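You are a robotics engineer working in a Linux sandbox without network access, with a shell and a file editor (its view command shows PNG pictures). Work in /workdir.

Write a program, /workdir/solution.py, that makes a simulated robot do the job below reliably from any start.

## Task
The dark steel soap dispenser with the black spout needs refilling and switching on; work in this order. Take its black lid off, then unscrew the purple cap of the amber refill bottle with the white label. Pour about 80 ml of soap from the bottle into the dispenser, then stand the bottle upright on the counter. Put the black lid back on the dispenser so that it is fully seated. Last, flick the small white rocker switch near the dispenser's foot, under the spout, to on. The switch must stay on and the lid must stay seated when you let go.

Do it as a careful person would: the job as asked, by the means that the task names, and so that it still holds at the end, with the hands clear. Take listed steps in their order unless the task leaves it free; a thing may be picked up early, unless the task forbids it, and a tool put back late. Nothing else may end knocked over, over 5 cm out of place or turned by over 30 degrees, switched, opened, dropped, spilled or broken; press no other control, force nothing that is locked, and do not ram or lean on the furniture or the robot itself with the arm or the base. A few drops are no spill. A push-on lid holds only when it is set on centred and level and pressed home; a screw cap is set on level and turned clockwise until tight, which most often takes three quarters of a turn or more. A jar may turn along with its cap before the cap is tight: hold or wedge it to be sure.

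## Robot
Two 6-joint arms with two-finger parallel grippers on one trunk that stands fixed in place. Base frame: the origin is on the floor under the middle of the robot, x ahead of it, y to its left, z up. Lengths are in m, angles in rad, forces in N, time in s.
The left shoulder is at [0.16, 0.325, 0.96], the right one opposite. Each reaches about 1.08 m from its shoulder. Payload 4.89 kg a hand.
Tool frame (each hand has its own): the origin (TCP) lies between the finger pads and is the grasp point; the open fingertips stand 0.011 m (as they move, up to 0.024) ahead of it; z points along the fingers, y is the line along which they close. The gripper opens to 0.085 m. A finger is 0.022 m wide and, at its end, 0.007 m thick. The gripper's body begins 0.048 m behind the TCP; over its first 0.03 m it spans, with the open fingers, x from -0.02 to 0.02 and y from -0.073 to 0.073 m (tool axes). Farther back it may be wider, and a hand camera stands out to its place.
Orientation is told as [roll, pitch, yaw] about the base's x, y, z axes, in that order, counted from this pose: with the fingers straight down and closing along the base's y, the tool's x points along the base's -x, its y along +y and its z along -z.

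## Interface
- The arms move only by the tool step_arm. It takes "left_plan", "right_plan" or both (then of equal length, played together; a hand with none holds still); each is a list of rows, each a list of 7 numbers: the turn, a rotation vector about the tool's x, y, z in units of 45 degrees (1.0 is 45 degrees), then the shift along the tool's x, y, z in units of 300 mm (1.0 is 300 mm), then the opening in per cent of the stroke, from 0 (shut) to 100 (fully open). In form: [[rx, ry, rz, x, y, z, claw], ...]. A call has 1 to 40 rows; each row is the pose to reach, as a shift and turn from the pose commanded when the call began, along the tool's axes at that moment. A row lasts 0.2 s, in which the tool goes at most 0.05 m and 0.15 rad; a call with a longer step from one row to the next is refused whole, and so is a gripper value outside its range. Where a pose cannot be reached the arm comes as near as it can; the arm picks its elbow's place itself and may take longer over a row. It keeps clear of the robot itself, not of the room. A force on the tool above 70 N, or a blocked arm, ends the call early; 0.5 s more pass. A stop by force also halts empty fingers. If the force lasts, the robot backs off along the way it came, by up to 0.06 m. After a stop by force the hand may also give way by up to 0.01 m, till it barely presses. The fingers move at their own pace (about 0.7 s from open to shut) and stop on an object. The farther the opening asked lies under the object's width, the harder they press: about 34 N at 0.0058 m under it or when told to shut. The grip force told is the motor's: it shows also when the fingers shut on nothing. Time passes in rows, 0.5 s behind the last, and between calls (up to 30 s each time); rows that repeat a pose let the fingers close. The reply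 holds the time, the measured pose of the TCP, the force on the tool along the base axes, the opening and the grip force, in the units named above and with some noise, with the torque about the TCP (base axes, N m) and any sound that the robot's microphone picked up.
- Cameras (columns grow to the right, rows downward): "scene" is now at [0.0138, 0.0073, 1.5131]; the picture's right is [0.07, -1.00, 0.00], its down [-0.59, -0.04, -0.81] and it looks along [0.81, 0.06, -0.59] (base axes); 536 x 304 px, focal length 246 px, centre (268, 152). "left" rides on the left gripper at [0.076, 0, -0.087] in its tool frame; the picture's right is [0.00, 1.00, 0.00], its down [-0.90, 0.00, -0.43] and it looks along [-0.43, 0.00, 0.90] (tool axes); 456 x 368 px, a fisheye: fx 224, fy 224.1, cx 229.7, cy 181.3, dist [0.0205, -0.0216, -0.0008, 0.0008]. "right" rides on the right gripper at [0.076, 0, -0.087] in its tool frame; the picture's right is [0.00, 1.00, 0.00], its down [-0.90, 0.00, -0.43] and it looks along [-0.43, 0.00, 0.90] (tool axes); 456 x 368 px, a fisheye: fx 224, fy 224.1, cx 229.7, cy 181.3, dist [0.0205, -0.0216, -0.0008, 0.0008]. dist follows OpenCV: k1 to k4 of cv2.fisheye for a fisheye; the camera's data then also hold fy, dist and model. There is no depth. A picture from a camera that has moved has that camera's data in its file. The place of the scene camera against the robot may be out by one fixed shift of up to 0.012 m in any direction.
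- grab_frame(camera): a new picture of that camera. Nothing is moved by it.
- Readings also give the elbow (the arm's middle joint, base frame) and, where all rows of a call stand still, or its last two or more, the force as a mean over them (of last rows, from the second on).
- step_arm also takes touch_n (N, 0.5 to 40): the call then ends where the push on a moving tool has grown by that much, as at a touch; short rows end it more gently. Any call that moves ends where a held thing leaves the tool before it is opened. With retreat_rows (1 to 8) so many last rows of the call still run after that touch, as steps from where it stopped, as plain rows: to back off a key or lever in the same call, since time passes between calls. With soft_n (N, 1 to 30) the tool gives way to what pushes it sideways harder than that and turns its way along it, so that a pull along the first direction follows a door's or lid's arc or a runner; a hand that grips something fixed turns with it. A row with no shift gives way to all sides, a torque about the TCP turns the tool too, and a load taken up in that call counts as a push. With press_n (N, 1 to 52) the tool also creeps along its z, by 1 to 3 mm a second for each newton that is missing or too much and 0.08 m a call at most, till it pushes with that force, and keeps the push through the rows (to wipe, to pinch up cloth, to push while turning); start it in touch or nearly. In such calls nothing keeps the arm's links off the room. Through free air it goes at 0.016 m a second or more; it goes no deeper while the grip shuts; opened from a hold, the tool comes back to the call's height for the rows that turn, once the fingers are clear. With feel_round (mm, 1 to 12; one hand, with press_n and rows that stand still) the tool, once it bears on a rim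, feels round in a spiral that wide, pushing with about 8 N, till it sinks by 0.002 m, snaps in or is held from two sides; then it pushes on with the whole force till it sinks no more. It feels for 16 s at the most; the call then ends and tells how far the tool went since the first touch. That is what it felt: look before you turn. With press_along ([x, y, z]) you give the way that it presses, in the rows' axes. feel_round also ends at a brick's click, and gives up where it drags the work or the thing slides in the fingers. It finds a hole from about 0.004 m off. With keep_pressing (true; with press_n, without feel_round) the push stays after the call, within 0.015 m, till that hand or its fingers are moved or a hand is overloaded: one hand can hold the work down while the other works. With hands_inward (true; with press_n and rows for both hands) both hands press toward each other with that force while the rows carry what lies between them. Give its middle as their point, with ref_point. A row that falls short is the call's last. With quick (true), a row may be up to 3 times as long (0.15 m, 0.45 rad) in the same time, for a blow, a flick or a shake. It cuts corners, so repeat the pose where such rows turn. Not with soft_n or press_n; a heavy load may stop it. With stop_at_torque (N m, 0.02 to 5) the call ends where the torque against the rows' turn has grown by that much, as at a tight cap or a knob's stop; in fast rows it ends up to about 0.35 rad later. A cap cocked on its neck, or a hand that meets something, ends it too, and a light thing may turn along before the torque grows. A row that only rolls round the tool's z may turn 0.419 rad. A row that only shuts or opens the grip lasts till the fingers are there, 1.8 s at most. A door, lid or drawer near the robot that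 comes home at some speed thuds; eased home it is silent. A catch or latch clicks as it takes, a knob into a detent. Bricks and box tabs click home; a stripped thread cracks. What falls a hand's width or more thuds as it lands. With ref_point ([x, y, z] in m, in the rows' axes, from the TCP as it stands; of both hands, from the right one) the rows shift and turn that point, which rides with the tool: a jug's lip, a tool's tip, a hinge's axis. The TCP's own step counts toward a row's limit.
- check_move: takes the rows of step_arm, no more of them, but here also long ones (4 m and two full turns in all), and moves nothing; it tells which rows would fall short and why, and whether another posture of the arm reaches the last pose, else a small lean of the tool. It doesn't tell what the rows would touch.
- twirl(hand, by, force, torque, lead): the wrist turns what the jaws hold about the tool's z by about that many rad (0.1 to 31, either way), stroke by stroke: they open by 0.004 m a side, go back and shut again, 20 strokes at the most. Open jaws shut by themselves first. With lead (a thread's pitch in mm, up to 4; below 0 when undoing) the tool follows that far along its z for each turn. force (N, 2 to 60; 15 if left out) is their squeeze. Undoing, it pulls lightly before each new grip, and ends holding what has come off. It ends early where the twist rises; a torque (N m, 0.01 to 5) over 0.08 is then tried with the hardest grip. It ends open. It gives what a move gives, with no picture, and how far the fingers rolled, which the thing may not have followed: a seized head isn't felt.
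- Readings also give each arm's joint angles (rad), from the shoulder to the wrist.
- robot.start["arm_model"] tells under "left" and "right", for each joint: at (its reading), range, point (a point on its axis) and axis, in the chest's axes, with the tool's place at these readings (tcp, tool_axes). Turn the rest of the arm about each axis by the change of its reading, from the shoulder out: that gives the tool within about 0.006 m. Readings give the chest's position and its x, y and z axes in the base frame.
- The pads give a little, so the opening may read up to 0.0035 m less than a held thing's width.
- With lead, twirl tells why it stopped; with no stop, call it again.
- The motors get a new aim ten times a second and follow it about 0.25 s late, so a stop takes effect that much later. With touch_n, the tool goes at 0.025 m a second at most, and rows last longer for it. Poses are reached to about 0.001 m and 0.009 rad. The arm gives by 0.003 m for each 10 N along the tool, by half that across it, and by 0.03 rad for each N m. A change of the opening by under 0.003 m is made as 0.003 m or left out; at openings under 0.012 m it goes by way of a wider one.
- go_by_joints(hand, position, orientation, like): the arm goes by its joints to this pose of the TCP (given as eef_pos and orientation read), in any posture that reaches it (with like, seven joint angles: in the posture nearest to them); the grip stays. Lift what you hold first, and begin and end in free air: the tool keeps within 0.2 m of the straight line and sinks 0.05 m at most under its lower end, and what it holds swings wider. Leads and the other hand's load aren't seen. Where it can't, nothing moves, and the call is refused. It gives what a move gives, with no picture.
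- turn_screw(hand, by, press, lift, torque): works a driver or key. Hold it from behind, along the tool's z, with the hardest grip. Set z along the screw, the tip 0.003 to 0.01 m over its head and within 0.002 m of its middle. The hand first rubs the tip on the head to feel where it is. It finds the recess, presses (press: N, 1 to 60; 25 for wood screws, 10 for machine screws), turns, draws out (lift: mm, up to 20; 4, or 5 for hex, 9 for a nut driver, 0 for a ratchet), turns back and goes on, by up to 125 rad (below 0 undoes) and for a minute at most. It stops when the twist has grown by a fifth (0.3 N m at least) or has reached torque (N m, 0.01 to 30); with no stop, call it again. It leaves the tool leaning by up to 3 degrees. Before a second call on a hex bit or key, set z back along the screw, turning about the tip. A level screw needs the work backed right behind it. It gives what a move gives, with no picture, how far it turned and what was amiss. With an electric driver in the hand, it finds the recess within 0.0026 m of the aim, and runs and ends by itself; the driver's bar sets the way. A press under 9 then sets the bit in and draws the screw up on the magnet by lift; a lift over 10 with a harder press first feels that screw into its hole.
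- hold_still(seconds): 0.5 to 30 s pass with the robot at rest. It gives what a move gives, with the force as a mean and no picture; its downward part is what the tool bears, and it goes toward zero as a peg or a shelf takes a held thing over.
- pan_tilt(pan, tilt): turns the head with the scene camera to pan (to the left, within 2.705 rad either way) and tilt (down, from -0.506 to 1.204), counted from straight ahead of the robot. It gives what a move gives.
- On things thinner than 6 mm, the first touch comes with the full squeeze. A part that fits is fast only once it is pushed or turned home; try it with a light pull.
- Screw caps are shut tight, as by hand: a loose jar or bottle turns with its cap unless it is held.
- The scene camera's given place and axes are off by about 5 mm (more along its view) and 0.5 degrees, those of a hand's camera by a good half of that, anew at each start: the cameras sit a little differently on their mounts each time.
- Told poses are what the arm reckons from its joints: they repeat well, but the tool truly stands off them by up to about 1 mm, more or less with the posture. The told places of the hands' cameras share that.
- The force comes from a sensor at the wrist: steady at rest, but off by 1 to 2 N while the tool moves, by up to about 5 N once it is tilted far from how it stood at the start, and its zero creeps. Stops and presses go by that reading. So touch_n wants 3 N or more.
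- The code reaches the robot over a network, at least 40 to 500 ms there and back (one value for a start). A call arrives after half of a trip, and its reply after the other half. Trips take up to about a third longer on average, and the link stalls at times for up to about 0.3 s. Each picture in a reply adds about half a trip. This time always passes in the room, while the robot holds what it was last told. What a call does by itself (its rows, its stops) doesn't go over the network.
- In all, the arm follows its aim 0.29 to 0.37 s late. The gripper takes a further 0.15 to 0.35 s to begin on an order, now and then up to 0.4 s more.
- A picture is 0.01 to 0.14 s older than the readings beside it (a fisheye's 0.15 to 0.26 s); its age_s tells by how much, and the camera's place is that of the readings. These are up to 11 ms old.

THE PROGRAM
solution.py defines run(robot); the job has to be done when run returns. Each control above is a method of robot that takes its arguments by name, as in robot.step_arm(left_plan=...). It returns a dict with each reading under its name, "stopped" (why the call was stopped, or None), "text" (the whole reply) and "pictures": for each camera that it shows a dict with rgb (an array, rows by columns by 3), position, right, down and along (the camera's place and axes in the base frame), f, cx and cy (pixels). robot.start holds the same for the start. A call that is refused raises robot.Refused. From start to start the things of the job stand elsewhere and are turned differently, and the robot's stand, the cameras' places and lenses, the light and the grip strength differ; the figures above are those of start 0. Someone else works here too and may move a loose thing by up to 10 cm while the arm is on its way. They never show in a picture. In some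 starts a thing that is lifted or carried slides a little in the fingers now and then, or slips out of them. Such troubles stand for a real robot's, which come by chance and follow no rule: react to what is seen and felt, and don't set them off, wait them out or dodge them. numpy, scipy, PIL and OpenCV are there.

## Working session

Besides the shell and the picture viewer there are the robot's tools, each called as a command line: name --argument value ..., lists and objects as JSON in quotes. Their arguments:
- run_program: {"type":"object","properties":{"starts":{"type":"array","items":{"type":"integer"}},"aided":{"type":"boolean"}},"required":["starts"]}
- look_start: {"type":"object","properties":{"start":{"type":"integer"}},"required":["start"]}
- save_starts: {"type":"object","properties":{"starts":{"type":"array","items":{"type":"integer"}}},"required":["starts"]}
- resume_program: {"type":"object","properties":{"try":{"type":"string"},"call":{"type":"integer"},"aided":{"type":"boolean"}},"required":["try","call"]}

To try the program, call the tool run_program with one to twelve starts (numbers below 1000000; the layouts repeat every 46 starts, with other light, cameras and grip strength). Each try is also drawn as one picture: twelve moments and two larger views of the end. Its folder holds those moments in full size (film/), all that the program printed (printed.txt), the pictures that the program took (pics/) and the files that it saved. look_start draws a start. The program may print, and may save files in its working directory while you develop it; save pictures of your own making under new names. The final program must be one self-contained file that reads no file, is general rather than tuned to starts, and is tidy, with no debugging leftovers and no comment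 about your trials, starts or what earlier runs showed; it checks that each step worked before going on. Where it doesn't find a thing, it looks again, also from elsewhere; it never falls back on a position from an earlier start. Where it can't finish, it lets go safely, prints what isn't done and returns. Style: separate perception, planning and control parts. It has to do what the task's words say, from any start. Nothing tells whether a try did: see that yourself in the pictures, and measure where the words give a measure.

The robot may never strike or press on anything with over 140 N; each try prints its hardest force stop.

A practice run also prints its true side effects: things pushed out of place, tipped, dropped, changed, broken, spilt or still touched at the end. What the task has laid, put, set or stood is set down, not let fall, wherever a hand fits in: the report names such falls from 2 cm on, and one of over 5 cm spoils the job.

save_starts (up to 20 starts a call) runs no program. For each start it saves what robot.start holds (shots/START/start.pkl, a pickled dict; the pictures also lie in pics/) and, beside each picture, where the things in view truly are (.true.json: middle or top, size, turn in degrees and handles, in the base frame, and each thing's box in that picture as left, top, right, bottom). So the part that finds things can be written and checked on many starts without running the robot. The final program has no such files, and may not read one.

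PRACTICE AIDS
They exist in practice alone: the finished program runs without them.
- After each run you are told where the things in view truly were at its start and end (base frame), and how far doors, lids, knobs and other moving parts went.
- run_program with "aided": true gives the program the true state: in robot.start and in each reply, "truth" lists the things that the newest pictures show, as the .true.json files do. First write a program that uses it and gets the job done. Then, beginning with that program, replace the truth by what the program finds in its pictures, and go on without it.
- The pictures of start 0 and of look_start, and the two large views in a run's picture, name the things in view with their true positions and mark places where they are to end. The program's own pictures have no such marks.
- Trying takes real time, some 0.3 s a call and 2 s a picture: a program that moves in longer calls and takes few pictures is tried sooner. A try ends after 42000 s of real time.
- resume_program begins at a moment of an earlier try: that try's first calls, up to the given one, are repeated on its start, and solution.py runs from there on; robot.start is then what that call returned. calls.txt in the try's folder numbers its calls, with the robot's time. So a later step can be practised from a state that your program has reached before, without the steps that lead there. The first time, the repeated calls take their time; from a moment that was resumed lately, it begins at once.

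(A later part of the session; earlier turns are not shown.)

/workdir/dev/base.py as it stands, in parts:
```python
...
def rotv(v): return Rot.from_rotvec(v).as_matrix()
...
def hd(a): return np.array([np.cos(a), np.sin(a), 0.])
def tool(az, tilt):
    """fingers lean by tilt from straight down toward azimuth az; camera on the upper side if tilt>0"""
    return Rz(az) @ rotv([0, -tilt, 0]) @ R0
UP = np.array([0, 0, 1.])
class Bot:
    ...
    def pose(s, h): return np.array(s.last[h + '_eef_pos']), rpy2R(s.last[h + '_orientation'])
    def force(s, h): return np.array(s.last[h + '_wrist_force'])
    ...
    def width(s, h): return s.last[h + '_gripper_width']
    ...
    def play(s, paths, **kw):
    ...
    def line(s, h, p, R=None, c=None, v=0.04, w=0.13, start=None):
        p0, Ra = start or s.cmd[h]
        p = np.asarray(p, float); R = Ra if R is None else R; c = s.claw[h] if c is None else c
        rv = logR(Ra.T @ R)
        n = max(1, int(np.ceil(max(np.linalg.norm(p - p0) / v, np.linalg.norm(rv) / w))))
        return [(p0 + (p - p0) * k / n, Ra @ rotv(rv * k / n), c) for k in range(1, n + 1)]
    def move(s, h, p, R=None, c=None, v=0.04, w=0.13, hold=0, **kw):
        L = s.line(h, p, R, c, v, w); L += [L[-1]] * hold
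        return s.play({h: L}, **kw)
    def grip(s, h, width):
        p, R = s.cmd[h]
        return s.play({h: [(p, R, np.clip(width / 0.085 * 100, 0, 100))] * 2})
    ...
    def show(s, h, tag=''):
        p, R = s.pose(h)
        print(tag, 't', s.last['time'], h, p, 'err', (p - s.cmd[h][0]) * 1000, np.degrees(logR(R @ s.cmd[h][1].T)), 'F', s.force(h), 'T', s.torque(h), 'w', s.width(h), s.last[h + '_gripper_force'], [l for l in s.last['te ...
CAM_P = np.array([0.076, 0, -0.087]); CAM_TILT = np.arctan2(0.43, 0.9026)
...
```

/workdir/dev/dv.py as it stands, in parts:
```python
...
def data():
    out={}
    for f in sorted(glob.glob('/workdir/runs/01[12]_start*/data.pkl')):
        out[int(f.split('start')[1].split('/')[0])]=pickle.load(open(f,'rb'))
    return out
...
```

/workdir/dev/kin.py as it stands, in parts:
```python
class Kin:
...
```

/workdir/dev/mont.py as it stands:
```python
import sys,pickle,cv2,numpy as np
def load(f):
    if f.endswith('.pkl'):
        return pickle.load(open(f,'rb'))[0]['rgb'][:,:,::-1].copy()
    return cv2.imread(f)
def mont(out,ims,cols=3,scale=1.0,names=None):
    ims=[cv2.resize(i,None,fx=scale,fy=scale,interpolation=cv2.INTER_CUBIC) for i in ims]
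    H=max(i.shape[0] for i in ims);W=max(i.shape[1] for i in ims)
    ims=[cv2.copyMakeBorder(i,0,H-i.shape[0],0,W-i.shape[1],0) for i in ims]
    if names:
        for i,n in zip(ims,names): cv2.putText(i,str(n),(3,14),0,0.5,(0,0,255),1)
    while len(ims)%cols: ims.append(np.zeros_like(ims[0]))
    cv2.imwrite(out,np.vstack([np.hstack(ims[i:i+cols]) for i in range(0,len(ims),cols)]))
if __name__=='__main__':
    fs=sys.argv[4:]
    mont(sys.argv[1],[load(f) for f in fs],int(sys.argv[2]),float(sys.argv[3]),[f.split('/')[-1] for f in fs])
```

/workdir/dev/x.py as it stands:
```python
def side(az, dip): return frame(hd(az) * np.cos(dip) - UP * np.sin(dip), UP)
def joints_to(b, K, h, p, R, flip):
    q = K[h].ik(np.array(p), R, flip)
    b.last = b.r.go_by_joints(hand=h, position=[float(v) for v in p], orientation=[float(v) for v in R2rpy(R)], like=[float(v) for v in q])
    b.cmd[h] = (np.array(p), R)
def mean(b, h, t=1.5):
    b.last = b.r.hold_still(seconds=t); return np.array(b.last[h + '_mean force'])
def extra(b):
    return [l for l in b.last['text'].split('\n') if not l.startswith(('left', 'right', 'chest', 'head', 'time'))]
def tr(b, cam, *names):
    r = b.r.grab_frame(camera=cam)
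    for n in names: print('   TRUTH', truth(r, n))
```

View /workdir/v/a.png

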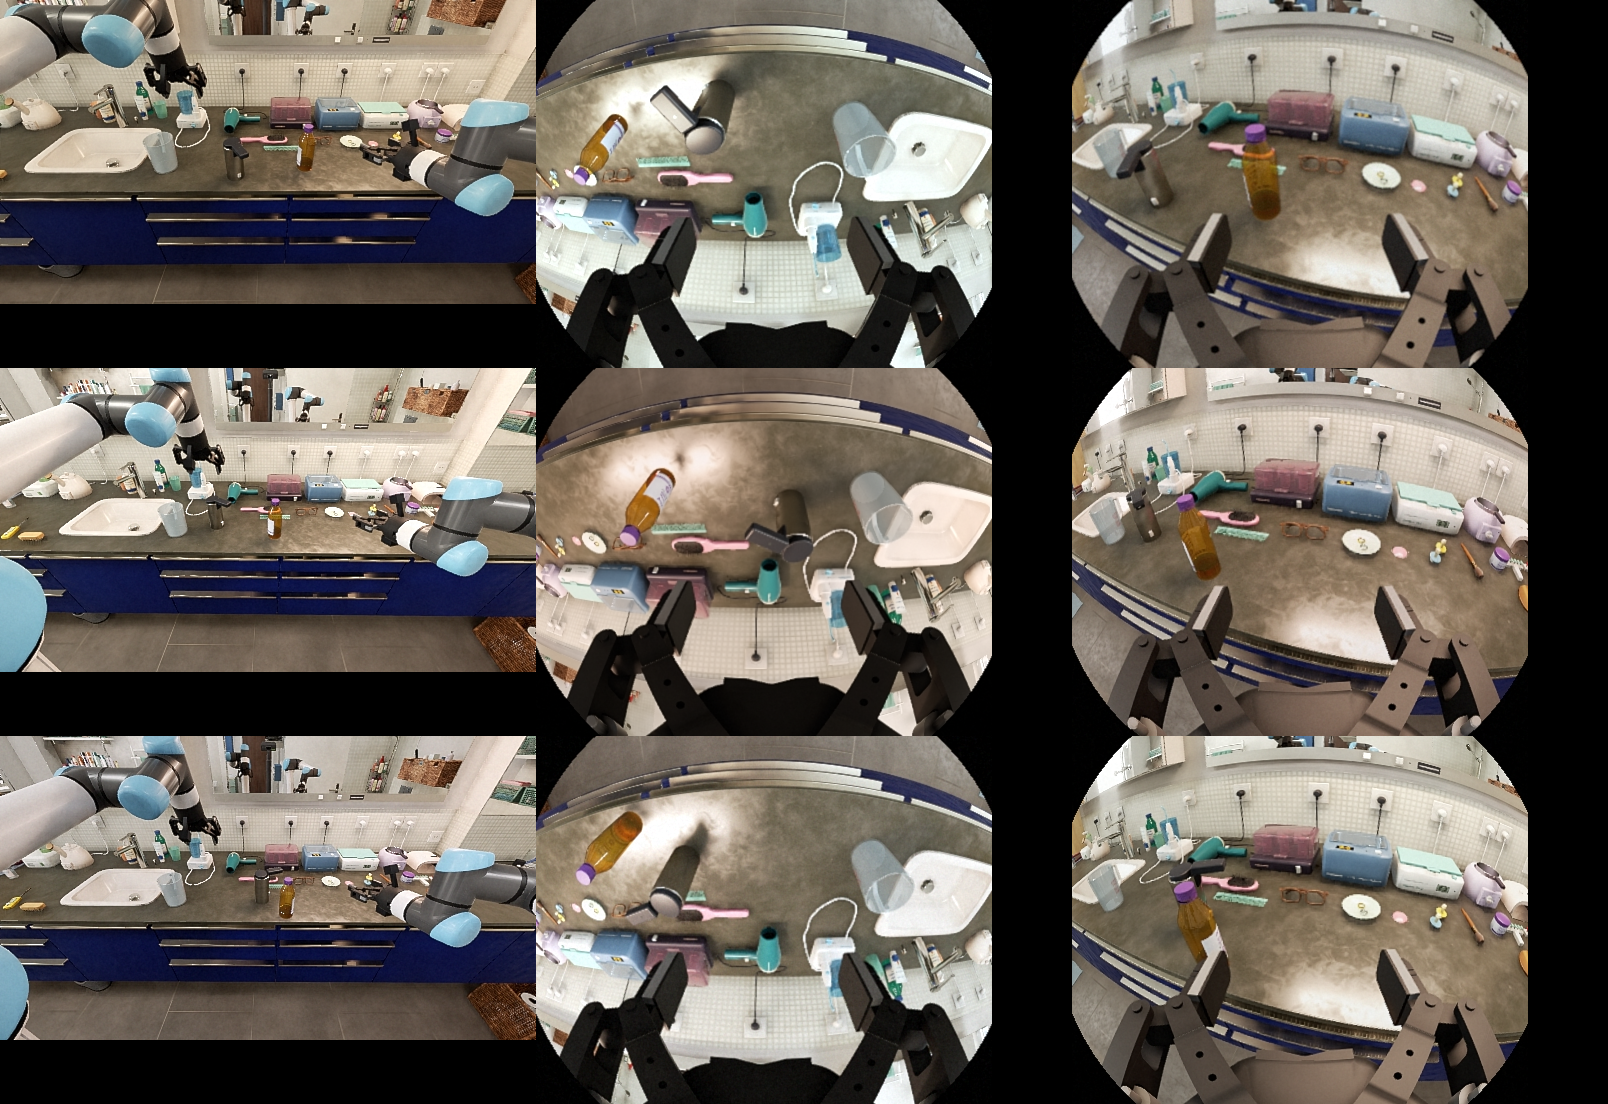

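View /workdir/v/b.png

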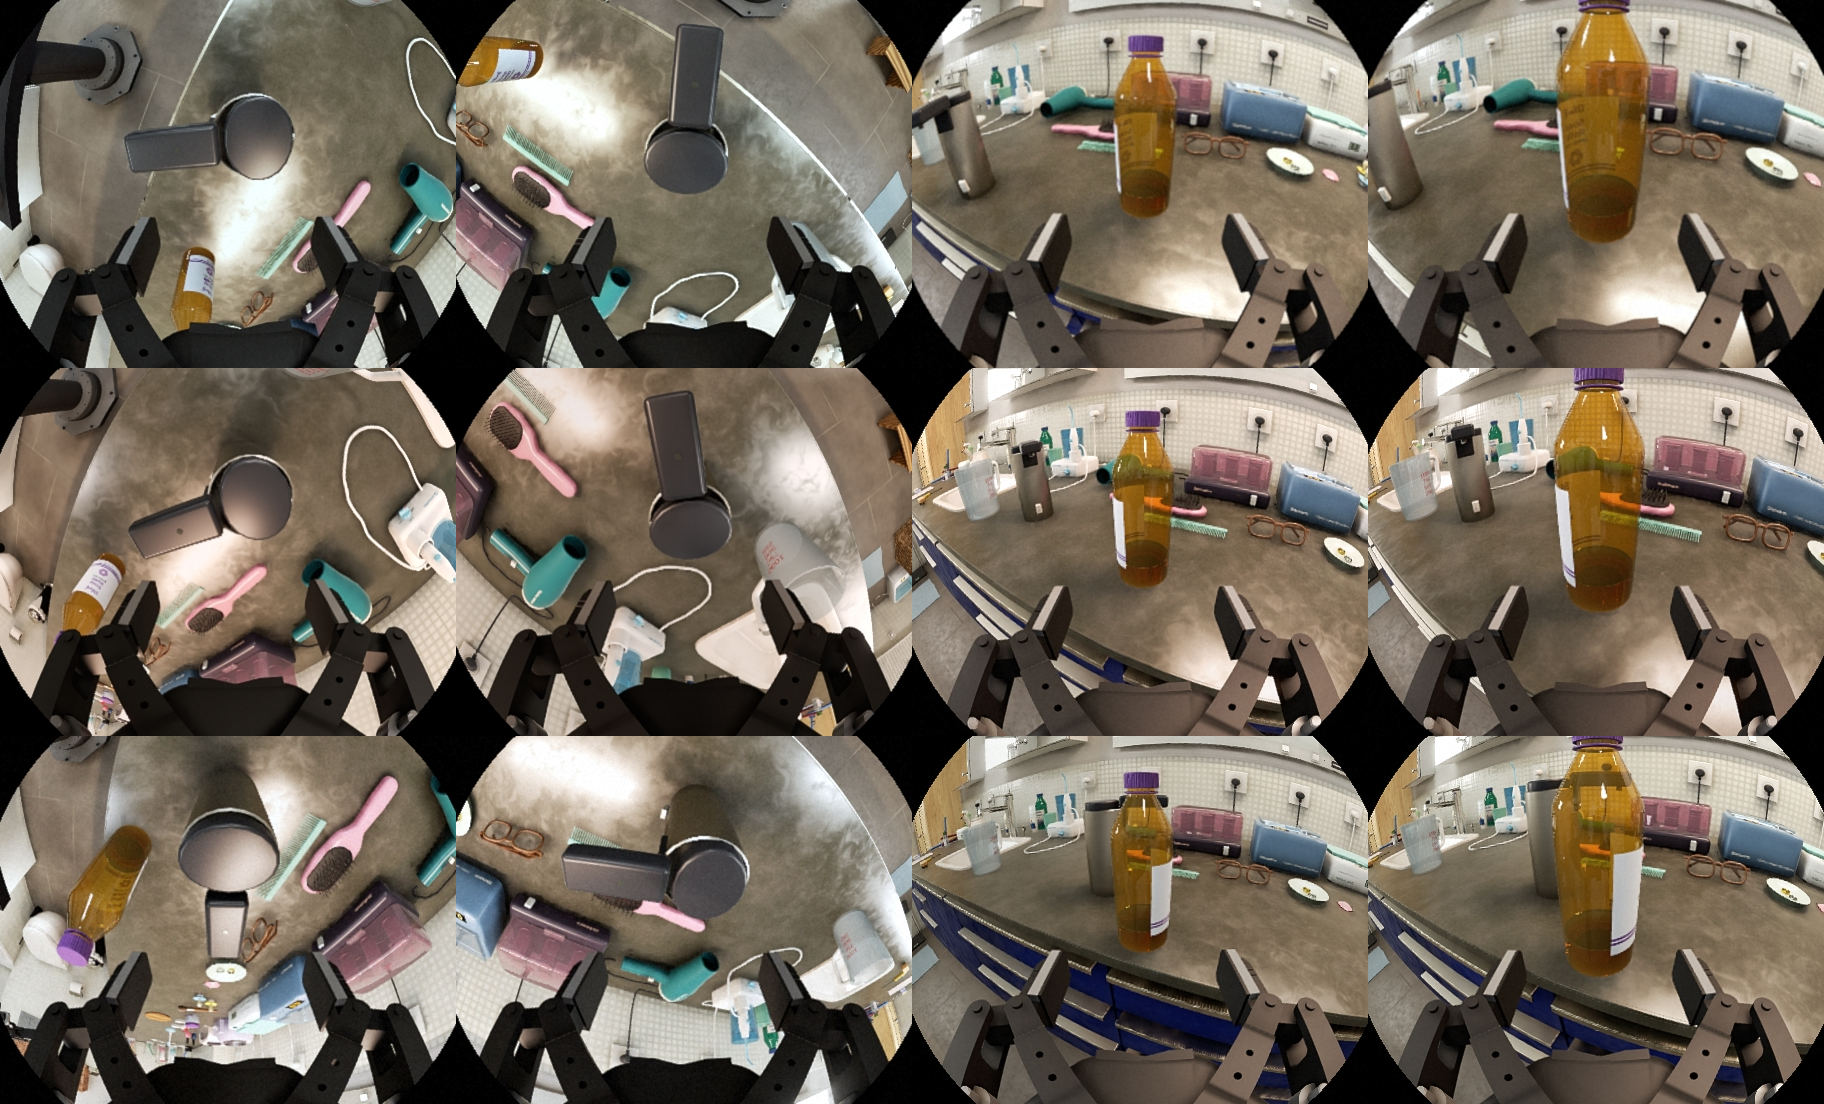

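```bash
cd /workdir/dev; python3 - <<'E'
import pickle
d=pickle.load(open('/workdir/runs/011_start8/data.pkl','rb'))
for k,t in d['dl1']['truth'].items():
    if any(w in k for w in('disp','switch','bottle','cap','counter')): print(t)
E
cat > e8.py <<'E'
def run(robot):
    b = Bot(robot); K = {h: Kin(robot.start, h) for h in ('left', 'right')}
    D = {}; T = {}
    def snap(cam, name=None):
        r = robot.grab_frame(camera=cam); h = 'left' if cam == 'scene' else cam
        for t in r['truth']: T[t['name']] = t
        if name: D[name] = dict(pic=r['pictures'][cam], truth=dict(T), pose=b.pose(h), width=b.width(h)); pickle.dump(D, open('data.pkl', 'wb'))
    def disp():
        d = T['sensor soap dispenser']; sp = np.radians(d['yaw'] - 90)
        c = np.array(d['centre']) - 0.038 * hd(sp); c[2] = 0.875
        return c, sp
    for t in robot.start['truth']: T[t['name']] = t
    R = tool(0, np.radians(48) - CAM_TILT); p = np.array([0.54, 0.22, 1.32]) - R @ CAM_P
    b.play({'left': b.line('left', p, R), 'right': b.line('right', [0.45, -0.45, 1.25])})
    joints_to(b, K, 'right', [0.56, -0.32, 1.15], side(np.radians(15), np.radians(15)), True)
    snap('left'); c, sp = disp(); c = np.array(T['dispenser lid']['centre']); c[2] = .875
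    # R holds, L pulls lid
    az = sp + np.pi + np.radians(50); Rr = side(az, np.radians(8)); ax = c + 0.002 * hd(sp)
    RL = tool(sp + np.pi, 0)
    b.play({'left': b.line('left', c + UP * 0.26, RL), 'right': b.line('right', ax + UP * 0.24 - 0.2 * Rr[:, 2], Rr)})
    b.move('right', ax + UP * 0.065 - 0.12 * Rr[:, 2]); snap('right', 'hold0'); b.move('right', ax + UP * 0.065, v=0.02, hold=1); snap('right', 'hold1'); b.grip('right', 0); b.show('right', 'held')
    snap('left', 'pre'); c = np.array(T['dispenser lid']['centre']); c[2] = .875
    g = c + UP * (0.154 + 0.016)
    b.move('left', g, v=0.02, hold=1); snap('left', 'at'); b.grip('left', 0); b.show('left', 'lid')
    def pull():
        F = []
        for k in range(1, 16):
            b.move('left', b.cmd['left'][0] + UP * 0.0015, hold=1); F.append(round(b.force('left')[2], 1))
            if extra(b): F.append(extra(b))
            if k > 3 and abs(b.force('left')[2]) < 1: break
        print('pull', F)
    pull(); b.move('left', g + UP * 0.03, hold=1); snap('left', 'up'); print(T['dispenser lid'])
    x, y = hd(sp), hd(sp + np.pi / 2)
    for name, dp, dr in (('y2', .002 * y, 0 * x), ('x-3', -.003 * x, 0 * x), ('yaw8', 0 * x, UP * .14), ('y4', .004 * y, 0 * x), ('tilt5', 0 * x, y * .087), ('x-6', -.006 * x, 0 * x), ('0', 0 * x, 0 * x)):
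        Rt = rotv(dr) @ RL
        b.move('left', g + dp + UP * 0.008, Rt); F = []
        b.move('left', g + dp - UP * 0.005, v=0.002, touch_n=4); z0 = b.pose('left')[0][2] - g[2]; F.append(extra(b))
        for k in range(9):
            b.move('left', b.cmd['left'][0] - UP * 0.0015, hold=1); F.append((round(b.force('left')[2]), round((b.pose('left')[0][2] - g[2]) * 1000, 1)))
            if extra(b): F.append(extra(b))
            if b.force('left')[2] > 38 or any('snap' in e for e in extra(b)): break
        snap('left', 'p_' + name); print(name, round(z0 * 1000, 1), F, 'lat', b.force('left')[:2], T['dispenser lid'])
        if name == '0': break
        b.move('left', g + dp, hold=1); pull(); b.move('left', g + UP * 0.02, RL)
    b.move('left', g); b.grip('left', 0.085); b.grip('right', 0.085); b.move('right', ax + UP * 0.065 - 0.12 * Rr[:, 2])
    snap('left'); c, sp = disp(); ax = c + 0.002 * hd(sp)
    b.move('left', ax + UP * 0.133, tool(sp + np.pi, 0), v=0.02, hold=1); b.grip('left', 0); b.show('left', 'body')
    Rs = side(sp + np.pi + np.radians(15), np.radians(15)); lead = Rs @ [0.011, 0, 0.024]; aim = c + 0.045 * hd(sp) + UP * 0.0365
    n = hd(sp + np.pi)
    b.move('right', aim - lead - 0.07 * n + UP * 0.02, Rs, c=0, hold=2); snap('right', 'sw0')
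    b.move('right', aim - lead - 0.03 * n, hold=2); snap('right', 'sw1'); snap('scene', 'sw_scene')
    print([t for k, t in T.items() if 'switch' in k])
    b.move('right', aim - lead - 0.008 * n, hold=1); F = []
    for k in range(22):
        b.move('right', b.cmd['right'][0] + n * 0.001, hold=1); f = -b.force('right') @ n
        F.append((round((b.pose('right')[0] + lead - c) @ hd(sp) * 1000, 1), round(f, 1)))
        if extra(b): F.append(extra(b))
        if f > 22: break
    print('switch', F); snap('right', 'sw2')
    b.move('right', aim - lead - 0.03 * n, hold=2); snap('right', 'sw3'); b.move('right', aim - lead - 0.07 * n + UP * 0.02, hold=2); snap('right', 'sw4')
    print([t for k, t in T.items() if 'switch' in k or 'disp' in k])
    b.grip('left', 0.085); b.move('left', c + UP * 0.26)
E
cat base.py kin.py x.py e8.py > ../solution.py
```

```text
{'name': 'sensor soap dispenser', 'centre': [0.722, 0.099, 0.961], 'size': [0.072, 0.141, 0.172], 'yaw': -59.0, 'tilt': 0, 'foot_top_z': [0.875, 1.047]}
{'name': 'soap refill bottle', 'centre': [0.801, -0.17, 0.974], 'size': [0.066, 0.066, 0.198], 'yaw': 153.0, 'tilt': 0, 'foot_top_z': [0.875, 1.073]}
{'name': 'counter', 'top': [1.03, -0.38, 0.875], 'size': [0.7, 1.72], 'yaw': 180.0}
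{'name': 'bottle cap', 'centre': [0.801, -0.17, 1.068], 'size': [0.034, 0.034, 0.016], 'yaw': 153.0, 'tilt': 0, 'foot_top_z': [1.06, 1.076]}
{'name': 'dispenser lid', 'centre': [0.755, 0.118, 1.032], 'size': [0.07, 0.056, 0.014], 'yaw': -59.0, 'tilt': 0, 'foot_top_z': [1.025, 1.039]}
{'name': 'dispenser switch', 'centre': [0.718, 0.097, 0.905], 'handles': [[0.715, 0.095, 0.91]], 'moves': 'turns', 'axis': [-0.51, 0.86, 0.0], 'pivot': [0.72, 0.098, 0.905], 'now': -9.0, 'shut_open': [-9.0, 9.0]}
```

run_program --starts '[17,11]' --aided true

```text
start 17: the program ran to its end; ended at 209 s after 182 calls; force stops 0; side effects: something was spilt; picture: runs/013_start17/film.png
truly, at the start (base frame, m): sensor soap dispenser middle [0.75, 0.16, 0.961], turned -80.0 degrees; soap refill bottle middle [0.793, -0.378, 0.974], turned 159.0 degrees; counter top [1.03, -0.38, 0.875], turned 180.0 degrees; bottle cap middle [0.793, -0.378, 1.068], turned 159.0 degrees
truly, at the end (base frame, m): sensor soap dispenser middle [0.763, 0.161, 0.961], turned -80.0 degrees; soap refill bottle middle [0.793, -0.378, 0.974], turned 159.0 degrees; counter top [1.03, -0.38, 0.875], turned 180.0 degrees; dispenser switch middle [0.758, 0.16, 0.905], turned to 9.0 degrees (shut -9.0, open 9.0); dispenser lid middle [0.8, 0.168, 1.032], turned -80.0 degrees; care chest top drawer middle [0.852, 0.2, 0.77], slid to 0.0 (shut 0.0, open 0.36); water jug middle [0.832, 0.428, 0.945], turned 20.0 degrees; comb middle [0.943, -0.08, 0.877], turned -90.0 degrees; care chest middle drawer middle [0.853, 0.2, 0.621], slid to 0.0 (shut 0.0, open 0.36); hairbrush middle [1.006, 0.005, 0.895], turned -90.0 degrees; flosser hose middle [1.055, 0.36, 0.895]; flosser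 wand middle [1.148, 0.357, 1.035], turned -90.0 degrees; hair dryer middle [1.145, 0.123, 0.914], turned -90.0 degrees
truly, parts that move: care chest top drawer slides from 0 (shut) to 360 (open) mm: 0 at the start, 0 to 0 on the way, 0 at the end; care chest middle drawer slides from 0 (shut) to 360 (open) mm: 0 at the start, 0 to 0 on the way, 0 at the end; dispenser switch turns from -9 (shut) to 9 (open) degrees: -9 at the start, -9 to 9 on the way, 9 at the end; flosser dial turns from 0 (shut) to 160 (open) degrees: 0 at the start, 0 to 0 on the way, 0 at the end; hair dryer switch slides from 0 (shut) to 22 (open) mm: 0 at the start, 0 to 0 on the way, 0 at the end; jet button slides from 0 (shut) to 3 (open) mm: -0 at the start, -0 to -0 on the way, -0 at the end
 was asked; the commanded pose now lies on the row's line, as far along as the tool got"], (4, np.float64(1.5)), (6, np.float64(1.4)), (8, np.float64(1.4)), (12, np.float64(1.3)), (13, np.float64(1.3)), (16, np.float64(0.5)), ['heard: snap']] lat [-2.3  0.5] {'name': 'dispenser lid', 'centre': [0.787, 0.165, 1.032], 'size': [0.07, 0.056, 0.014], 'yaw': -81.0, 'tilt': 0, 'foot_top_z': [1.025, 1.039]}
body t 171.0 left [0.785  0.1651 1.0082] err [-0.4531 -0.1513  0.2   ] [-0.0199  0.1128  0.0268] F [1.  0.8 0. ] T [-0.07  0.09  0.01] w 0.072 34.0 []
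[{'name': 'dispenser switch', 'centre': [0.746, 0.158, 0.905], 'handles': [[0.742, 0.158, 0.91]], 'moves': 'turns', 'axis': [-0.16, 0.99, 0.0], 'pivot': [0.748, 0.159, 0.905], 'now': -9.0, 'shut_open': [-9.0, 9.0]}, {'name': 'hair dryer switch', 'centre': [1.198, 0.104, 0.921], 'handles': [[1.198, 0.104, 0.923]], 'moves': 'slides', 'axis': [0.16, -0.99, -0.06], 'now': 0.0, 'shut_open': [0.0, 0.022]}]
switch [(np.float64(52.3), np.float64(1.0)), (np.float64(51.3), np.float64(0.1)), (np.float64(50.1), np.float64(0.1)), (np.float64(49.0), np.float64(-0.0)), (np.float64(48.1), np.float64(-0.2)), (np.float64(47.5), np.float64(0.7)), (np.float64(47.1), np.float64(1.8)), (np.float64(46.1), np.float64(3.5)), (np.float64(45.3), np.float64(4.0)), (np.float64(44.9), np.float64(4.5)), (np.float64(42.7), np.float64(2.3)), ['heard: click'], (np.float64(42.6), np.float64(2.9)), (np.float64(42.1), np.float64(5.7)), (np.float64(41.1), np.float64(6.1)), (np.float64(40.1), np.float64(6.6)), (np.float64(39.6), np.float64(7.4)), (np.float64(38.9), np.float64(7.9)), (np.float64(37.5), np.float64(6.5)), (np.float64(37.4), np.float64(8.6)), (np.float64(36.3), np.float64(8.1)), (np.float64(35.1), np.float64(9.4)), (np.float64(34.5), np.float64(9.8))]
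[{'name': 'sensor soap dispenser', 'centre': [0.755, 0.16, 0.961], 'size': [0.072, 0.141, 0.172], 'yaw': -81.0, 'tilt': 6, 'foot_top_z': [0.868, 1.054]}, {'name': 'dispenser lid', 'centre': [0.784, 0.165, 1.036], 'size': [0.07, 0.056, 0.014], 'yaw': -81.0, 'tilt': 6, 'foot_top_z': [1.026, 1.046]}, {'name': 'dispenser switch', 'centre': [0.756, 0.16, 0.905], 'handles': [[0.753, 0.16, 0.911]], 'moves': 'turns', 'axis': [-0.16, 0.99, 0.0], 'pivot': [0.758, 0.161, 0.905], 'now': 9.0, 'shut_open': [-9.0, 9.0]}, {'name': 'hair dryer switch', 'centre': [1.198, 0.104, 0.921], 'handles': [[1.198, 0.104, 0.923]], 'moves': 'slides', 'axis': [0.16, -0.99, -0.06], 'now': 0.0, 'shut_open': [0.0, 0.022]}]

start 11: the program ran to its end; ended at 350 s after 236 calls; force stops 0; side effects: none; picture: runs/013_start11/film.png
truly, at the start (base frame, m): sensor soap dispenser middle [0.794, 0.13, 0.961], turned -84.0 degrees; soap refill bottle middle [0.845, -0.215, 0.974], turned -154.0 degrees; counter top [1.03, -0.33, 0.875], turned -180.0 degrees
truly, at the end (base frame, m): sensor soap dispenser middle [0.813, 0.131, 0.961], turned -82.0 degrees; soap refill bottle middle [0.845, -0.215, 0.974], turned -154.0 degrees; counter top [1.03, -0.33, 0.875], turned -180.0 degrees; dispenser switch middle [0.808, 0.131, 0.905], turned to -9.0 degrees (shut -9.0, open 9.0); dispenser lid middle [0.85, 0.137, 1.032], turned -82.0 degrees; comb middle [0.944, -0.03, 0.877], turned -90.0 degrees; hairbrush middle [1.006, 0.055, 0.895], turned -90.0 degrees; care chest top drawer middle [0.852, 0.25, 0.77], slid to 0.0 (shut 0.0, open 0.36); bottle cap middle [0.845, -0.215, 1.068], turned -154.0 degrees; water jug middle [0.832, 0.478, 0.945], turned 20.0 degrees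; hair dryer middle [1.145, 0.173, 0.914], turned -90.0 degrees; reading glasses middle [0.99, -0.21, 0.896], turned -85.0 degrees; flosser hose middle [1.055, 0.411, 0.895]; heated roller middle [1.185, -0.025, 0.95], turned -180.0 degrees; jet button middle [1.134, 0.407, 1.009], slid to -0.0 (shut 0.0, open 0.003); care chest middle drawer middle [0.853, 0.25, 0.621], slid to 0.0 (shut 0.0, open 0.36)
truly, parts that move: care chest top drawer slides from 0 (shut) to 360 (open) mm: 0 at the start, 0 to 0 on the way, 0 at the end; makeup chest top drawer slides from 0 (shut) to 360 (open) mm: 0 at the start, 0 to 0 on the way, 0 at the end; dispenser switch turns from -9 (shut) to 9 (open) degrees: -9 at the start, -9 to -9 on the way, -9 at the end; roller switch turns from -9 (shut) to 9 (open) degrees: -9 at the start, -9 to -9 on the way, -9 at the end; care chest middle drawer slides from 0 (shut) to 360 (open) mm: 0 at the start, 0 to 0 on the way, 0 at the end; jet button slides from 0 (shut) to 3 (open) mm: -0 at the start, -0 to -0 on the way, -0 at the end
 tool got"], (0, np.float64(6.9)), (4, np.float64(6.9)), (6, np.float64(6.8)), (9, np.float64(6.8)), (11, np.float64(6.8)), (15, np.float64(6.8)), (16, np.float64(6.7)), (21, np.float64(6.6)), (22, np.float64(6.5))] lat [4.4 1.1] {'name': 'dispenser lid', 'centre': [0.837, 0.134, 1.035], 'size': [0.07, 0.056, 0.014], 'yaw': -83.0, 'tilt': 5, 'foot_top_z': [1.026, 1.045]}
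body t 300.5 left [0.8489 0.1361 1.0083] err [0.2503 0.0898 0.3   ] [ 0.3972  0.0555 -0.0932] F [0.5 0.3 0.6] T [-0.05  0.02  0.01] w 0.072 35.6 []
[{'name': 'dispenser switch', 'centre': [0.808, 0.131, 0.905], 'handles': [[0.804, 0.13, 0.91]], 'moves': 'turns', 'axis': [-0.14, 0.99, 0.0], 'pivot': [0.81, 0.131, 0.905], 'now': -9.0, 'shut_open': [-9.0, 9.0]}, {'name': 'roller switch', 'centre': [1.114, -0.16, 0.898], 'handles': [[1.109, -0.16, 0.904]], 'moves': 'turns', 'axis': [0.0, 1.0, 0.0], 'pivot': [1.115, -0.16, 0.898], 'now': -9.0, 'shut_open': [-9.0, 9.0]}]
switch [(np.float64(81.2), np.float64(0.2)), (np.float64(79.9), np.float64(0.3)), (np.float64(78.9), np.float64(0.3)), (np.float64(78.1), np.float64(-0.0)), (np.float64(77.3), np.float64(0.4)), (np.float64(76.1), np.float64(0.3)), (np.float64(75.1), np.float64(0.2)), (np.float64(74.1), np.float64(0.2)), (np.float64(72.9), np.float64(0.1)), (np.float64(72.2), np.float64(-0.2)), (np.float64(71.3), np.float64(0.4)), (np.float64(70.3), np.float64(-0.0)), (np.float64(69.3), np.float64(0.3)), (np.float64(68.2), np.float64(0.2)), (np.float64(67.4), np.float64(0.1)), (np.float64(66.6), np.float64(-0.0)), (np.float64(65.6), np.float64(-0.4)), (np.float64(64.6), np.float64(-0.2)), (np.float64(63.7), np.float64(-0.0)), (np.float64(62.6), np.float64(-0.0)), (np.float64(61.7), np.float64(-0.5)), (np.float64(60.6), np.float64(-0.2))]
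[{'name': 'sensor soap dispenser', 'centre': [0.813, 0.131, 0.961], 'size': [0.072, 0.141, 0.172], 'yaw': -82.0, 'tilt': 0, 'foot_top_z': [0.875, 1.047]}, {'name': 'dispenser lid', 'centre': [0.85, 0.137, 1.032], 'size': [0.07, 0.056, 0.014], 'yaw': -82.0, 'tilt': 0, 'foot_top_z': [1.025, 1.039]}, {'name': 'dispenser switch', 'centre': [0.808, 0.131, 0.905], 'handles': [[0.804, 0.13, 0.91]], 'moves': 'turns', 'axis': [-0.14, 0.99, 0.0], 'pivot': [0.81, 0.131, 0.905], 'now': -9.0, 'shut_open': [-9.0, 9.0]}, {'name': 'roller switch', 'centre': [1.114, -0.16, 0.898], 'handles': [[1.109, -0.16, 0.904]], 'moves': 'turns', 'axis': [0.0, 1.0, 0.0], 'pivot': [1.115, -0.16, 0.898], 'now': -9.0, 'shut_open': [-9.0, 9.0]}]
```

```bash
cd /workdir; for s in 17 11; do echo == $s; sed -E 's/np.float64//g; s/\["stopped: [^]]*\]/STOP/g; s/STOPPED.*/STOPPED/' runs/013_start$s/printed.txt | grep -v '^STOPPED' | cut -c1-420 | grep -v "^\[{"; done
```

```text
== 17
held t 15.7 right [0.7847 0.1661 0.9401] err [-0.3304  0.4473  0.1   ] [-0.1255 -0.0853 -0.1397] F [ 1.2 -1.5  5.2] T [-0.49  0.33  0.14] w 0.0716 34.2 []
lid t 20.1 left [0.7875 0.1663 1.0457] err [0.5 0.3 0.7] [ 0.1627 -0.2622  0.027 ] F [0.3 0.5 0.4] T [0.02 0.02 0.  ] w 0.0684 33.8 []
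pull [(-2.3), (-5.9), (-6.9), (-9.1), (-11.8), (0.2), ['heard: pop']]
{'name': 'dispenser lid', 'centre': [0.787, 0.166, 1.062], 'size': [0.07, 0.056, 0.014], 'yaw': -81.0, 'tilt': 0, 'foot_top_z': [1.055, 1.069]}
y2 1.8 [["stopped in row 7 (left hand): the force on the tool changed by as much as was asked; the commanded pose now lies on the row's line, as far along as the tool got"], (4, (1.7)), (6, (1.7)), (8, (1.6)), (12, (1.6)), (14, (1.5)), (16, (0.7)), ['heard: snap']] lat [-2.2  4.6] {'name': 'dispenser lid', 'centre': [0.788, 0.165, 1.032], 'size': [0.07, 0.056, 0.014], 'yaw': -81.0, 'tilt': 0, 'foot_top_z': [1.025, 1.
pull [(0.6), (-3.5), (-4.2), (-6.1), (-8.1), (-11.0), (0.3), ['heard: pop']]
x-3 1.8 [["stopped in row 7 (left hand): the force on the tool changed by as much as was asked; the commanded pose now lies on the row's line, as far along as the tool got"], (2, (1.7)), (6, (1.6)), (8, (1.6)), (12, (1.5)), (13, (1.5)), (15, (0.0)), (18, (-0.1)), (20, (-0.1)), (23, (-0.1))] lat [-2.1  3.2] {'name': 'dispenser lid', 'centre': [0.79, 0.166, 1.032], 'size': [0.07, 0.056, 0.014], 'yaw': -81.0, 'tilt': 0,
pull [(1.7), (-0.3), (-0.2), (-0.4)]
yaw8 1.9 [["stopped in row 6 (left hand): the force on the tool changed by as much as was asked; the commanded pose now lies on the row's line, as far along as the tool got"], (4, (1.7)), (6, (1.6)), (7, (1.6)), (12, (1.5)), (14, (1.4)), (15, (0.4)), ['heard: snap']] lat [-0.1  0.7] {'name': 'dispenser lid', 'centre': [0.787, 0.166, 1.032], 'size': [0.07, 0.056, 0.014], 'yaw': -73.0, 'tilt': 0, 'foot_top_z': [1.025, 
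pull [(0.4), (-4.4), (-7.1), (-9.9), (-11.2), (-13.7), (0.2), ['heard: pop']]
y4 0.3 [["stopped in row 6 (left hand): the force on the tool changed by as much as was asked; the commanded pose now lies on the row's line, as far along as the tool got"], (3, (0.2)), (6, (0.0)), (10, (0.0)), (11, (0.0)), (13, (-0.1)), (16, (-0.2)), (19, (-0.2)), (21, (-0.2)), (24, (-0.5))] lat [-0.8 -0.7] {'name': 'dispenser lid', 'centre': [0.788, 0.162, 1.032], 'size': [0.07, 0.056, 0.014], 'yaw': -80.0, 'tilt':
pull [(-0.3), (-0.3), (-0.3), (-0.6)]
tilt5 3.8 [["stopped in row 5 (left hand): the force on the tool changed by as much as was asked; the commanded pose now lies on the row's line, as far along as the tool got"], (2, (3.6)), (3, (1.8)), (6, (1.5)), (8, (1.5)), (10, (1.4)), (13, (1.3)), (15, (1.3)), (16, (0.4)), ['heard: snap']] lat [-3.1  0.9] {'name': 'dispenser lid', 'centre': [0.787, 0.166, 1.032], 'size': [0.07, 0.056, 0.014], 'yaw': -81.0, 'tilt':
pull [(-1.0), (-2.4), (-6.4), (-8.6), (-10.6), (-12.6), (0.0), ['heard: pop']]
x-6 0.2 [["stopped in row 7 (left hand): the force on the tool changed by as much as was asked; the commanded pose now lies on the row's line, as far along as the tool got"], (4, (0.1)), (5, (0.1)), (7, (0.1)), (13, (0.1)), (14, (0.1)), (16, (0.1)), (19, (0.1)), (23, (0.1)), (24, (0.0))] lat [-2.  -0.5] {'name': 'dispenser lid', 'centre': [0.794, 0.166, 1.032], 'size': [0.07, 0.056, 0.014], 'yaw': -80.0, 'tilt': 0, '
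pull [(0.1), (0.2), (-0.1), (-0.1)]
0 1.6 [["stopped in row 7 (left hand): the force on the tool changed by as much as was asked; the commanded pose now lies on the row's line, as far along as the tool got"], (4, (1.5)), (6, (1.4)), (8, (1.4)), (12, (1.3)), (13, (1.3)), (16, (0.5)), ['heard: snap']] lat [-2.3  0.5] {'name': 'dispenser lid', 'centre': [0.787, 0.165, 1.032], 'size': [0.07, 0.056, 0.014], 'yaw': -81.0, 'tilt': 0, 'foot_top_z': [1.025, 1.0
body t 171.0 left [0.785  0.1651 1.0082] err [-0.4531 -0.1513  0.2   ] [-0.0199  0.1128  0.0268] F [1.  0.8 0. ] T [-0.07  0.09  0.01] w 0.072 34.0 []
switch [((52.3), (1.0)), ((51.3), (0.1)), ((50.1), (0.1)), ((49.0), (-0.0)), ((48.1), (-0.2)), ((47.5), (0.7)), ((47.1), (1.8)), ((46.1), (3.5)), ((45.3), (4.0)), ((44.9), (4.5)), ((42.7), (2.3)), ['heard: click'], ((42.6), (2.9)), ((42.1), (5.7)), ((41.1), (6.1)), ((40.1), (6.6)), ((39.6), (7.4)), ((38.9), (7.9)), ((37.5), (6.5)), ((37.4), (8.6)), ((36.3), (8.1)), ((35.1), (9.4)), ((34.5), (9.8))]
== 11
held t 19.1 right [0.8129 0.0469 0.9363] err [-16.111  -86.8909  -3.7   ] [-1.0499  1.2657 -9.1209] F [-0.6 -1.9 -0.4] T [ 0.1  -0.07  0.08] w 0.0 26.8 []
lid t 25.3 left [0.8258 0.1357 1.0492] err [-5.2  1.7  4.2] [-0.0427 -0.6957 -0.0992] F [ 0.4 -0.6  3.5] T [-0.04 -0.01  0.01] w 0.068 36.0 []
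pull [(1.1), (-2.9), (-3.4), (-3.4), (-3.2), (-3.5), (-3.6), (-4.0), (-3.8), (-3.7), (-3.4), (-3.5), (-3.3), (-3.7), (-3.8)]
{'name': 'dispenser lid', 'centre': [0.831, 0.137, 1.062], 'size': [0.07, 0.056, 0.014], 'yaw': -83.0, 'tilt': 2, 'foot_top_z': [1.053, 1.07]}
y2 5.7 [["stopped in row 6 (left hand): the force on the tool changed by as much as was asked; the commanded pose now lies on the row's line, as far along as the tool got"], (0, (5.7)), (4, (5.6)), (6, (5.6)), (9, (5.5)), (12, (5.6)), (15, (5.2)), (17, (5.2)), (17, (5.1)), (21, (5.1))] lat [ 4.5 -1.1] {'name': 'dispenser lid', 'centre': [0.833, 0.135, 1.034], 'size': [0.07, 0.056, 0.014], 'yaw': -83.0, 'tilt': 2, 'fo
pull [(4.6), (3.2), (-1.7), (-3.3), (-3.1), (-3.3), (-3.3), (-3.4), (-3.6), (-3.8), (-3.9), (-3.5), (-3.4), (-3.3), (-3.4)]
x-3 5.3 [["stopped in row 4 (left hand): the force on the tool changed by as much as was asked; the commanded pose now lies on the row's line, as far along as the tool got"], (0, (5.3)), (5, (5.3)), (5, (5.2)), (9, (5.2)), (10, (5.2)), (14, (5.2)), (17, (5.0)), (20, (4.8)), (21, (4.8))] lat [4.5 1. ] {'name': 'dispenser lid', 'centre': [0.84, 0.137, 1.033], 'size': [0.07, 0.056, 0.014], 'yaw': -83.0, 'tilt': 2, 'foot
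pull [(5.7), (3.3), (0.5), (-3.1), (-2.8), (-3.4), (-3.4), (-3.9), (-3.6), (-3.7), (-3.2), (-3.5), (-3.5), (-3.5), (-3.7)]
yaw8 5.9 [["stopped in row 4 (left hand): the force on the tool changed by as much as was asked; the commanded pose now lies on the row's line, as far along as the tool got"], (0, (5.9)), (4, (5.8)), (6, (5.7)), (9, (5.7)), (11, (5.7)), (15, (5.7)), (16, (5.6)), (20, (5.6)), (21, (5.5))] lat [3.3 2.2] {'name': 'dispenser lid', 'centre': [0.837, 0.136, 1.034], 'size': [0.07, 0.056, 0.014], 'yaw': -75.0, 'tilt': 3, 'fo
pull [(5.6), (4.0), (0.8), (-2.5), (-3.4), (-3.7), (-3.9), (-3.9), (-3.8), (-3.3), (-3.2), (-3.1), (-3.2), (-2.8), (-3.1)]
y4 6.7 [["stopped in row 4 (left hand): the force on the tool changed by as much as was asked; the commanded pose now lies on the row's line, as far along as the tool got"], (0, (6.8)), (5, (6.8)), (6, (6.8)), (10, (6.7)), (12, (6.5)), (15, (6.5)), (17, (6.4)), (18, (6.4)), (21, (6.3))] lat [4.  1.5] {'name': 'dispenser lid', 'centre': [0.838, 0.13, 1.035], 'size': [0.07, 0.056, 0.014], 'yaw': -83.0, 'tilt': 4, 'foot
pull [(7.5), (5.9), (3.2), (0.9)]
tilt5 7.9 [["stopped in row 3 (left hand): the force on the tool changed by as much as was asked; the commanded pose now lies on the row's line, as far along as the tool got"], (0, (7.9)), (4, (7.9)), (6, (7.8)), (9, (7.8)), (10, (7.8)), (13, (7.7)), (15, (7.7)), (19, (7.7)), (20, (7.7))] lat [1.7 1.3] {'name': 'dispenser lid', 'centre': [0.837, 0.135, 1.037], 'size': [0.07, 0.056, 0.014], 'yaw': -83.0, 'tilt': 10, '
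pull [(8.6), (6.6), (4.0), (2.7), (-1.9), (-3.8), (-3.4), (-3.1), (-3.4), (-3.8), (-3.6), (-3.8), (-3.4), (-3.8), (-3.4)]
x-6 6.7 [["stopped in row 4 (left hand): the force on the tool changed by as much as was asked; the commanded pose now lies on the row's line, as far along as the tool got"], (0, (6.9)), (4, (6.9)), (6, (6.9)), (9, (6.8)), (11, (6.5)), (13, (6.5)), (16, (6.4)), (19, (6.4)), (21, (6.3))] lat [2.8 0.8] {'name': 'dispenser lid', 'centre': [0.843, 0.135, 1.035], 'size': [0.07, 0.056, 0.014], 'yaw': -83.0, 'tilt': 5, 'foo
pull [(7.2), (4.7), (2.7), (0.2)]
0 6.9 [["stopped in row 4 (left hand): the force on the tool changed by as much as was asked; the commanded pose now lies on the row's line, as far along as the tool got"], (0, (6.9)), (4, (6.9)), (6, (6.8)), (9, (6.8)), (11, (6.8)), (15, (6.8)), (16, (6.7)), (21, (6.6)), (22, (6.5))] lat [4.4 1.1] {'name': 'dispenser lid', 'centre': [0.837, 0.134, 1.035], 'size': [0.07, 0.056, 0.014], 'yaw': -83.0, 'tilt': 5, 'foot_
body t 300.5 left [0.8489 0.1361 1.0083] err [0.2503 0.0898 0.3   ] [ 0.3972  0.0555 -0.0932] F [0.5 0.3 0.6] T [-0.05  0.02  0.01] w 0.072 35.6 []
switch [((81.2), (0.2)), ((79.9), (0.3)), ((78.9), (0.3)), ((78.1), (-0.0)), ((77.3), (0.4)), ((76.1), (0.3)), ((75.1), (0.2)), ((74.1), (0.2)), ((72.9), (0.1)), ((72.2), (-0.2)), ((71.3), (0.4)), ((70.3), (-0.0)), ((69.3), (0.3)), ((68.2), (0.2)), ((67.4), (0.1)), ((66.6), (-0.0)), ((65.6), (-0.4)), ((64.6), (-0.2)), ((63.7), (-0.0)), ((62.6), (-0.0)), ((61.7), (-0.5)), ((60.6), (-0.2))]
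```

```bash
cd /workdir; cat > /tmp/m.py <<'E'
exec(open('/workdir/dev/dv.py').read())
d=pickle.load(open('/workdir/runs/013_start17/data.pkl','rb'))
N=['hold0','hold1','pre','at','up','p_y2','p_y4','p_x-6','sw0','sw1','sw3','sw4']
mont('/workdir/v/a.png',[d[n]['pic']['rgb'][:,:,::-1].copy() for n in N],4,1,N)
E
python3 /tmp/m.py
```

```text
(no output)
```

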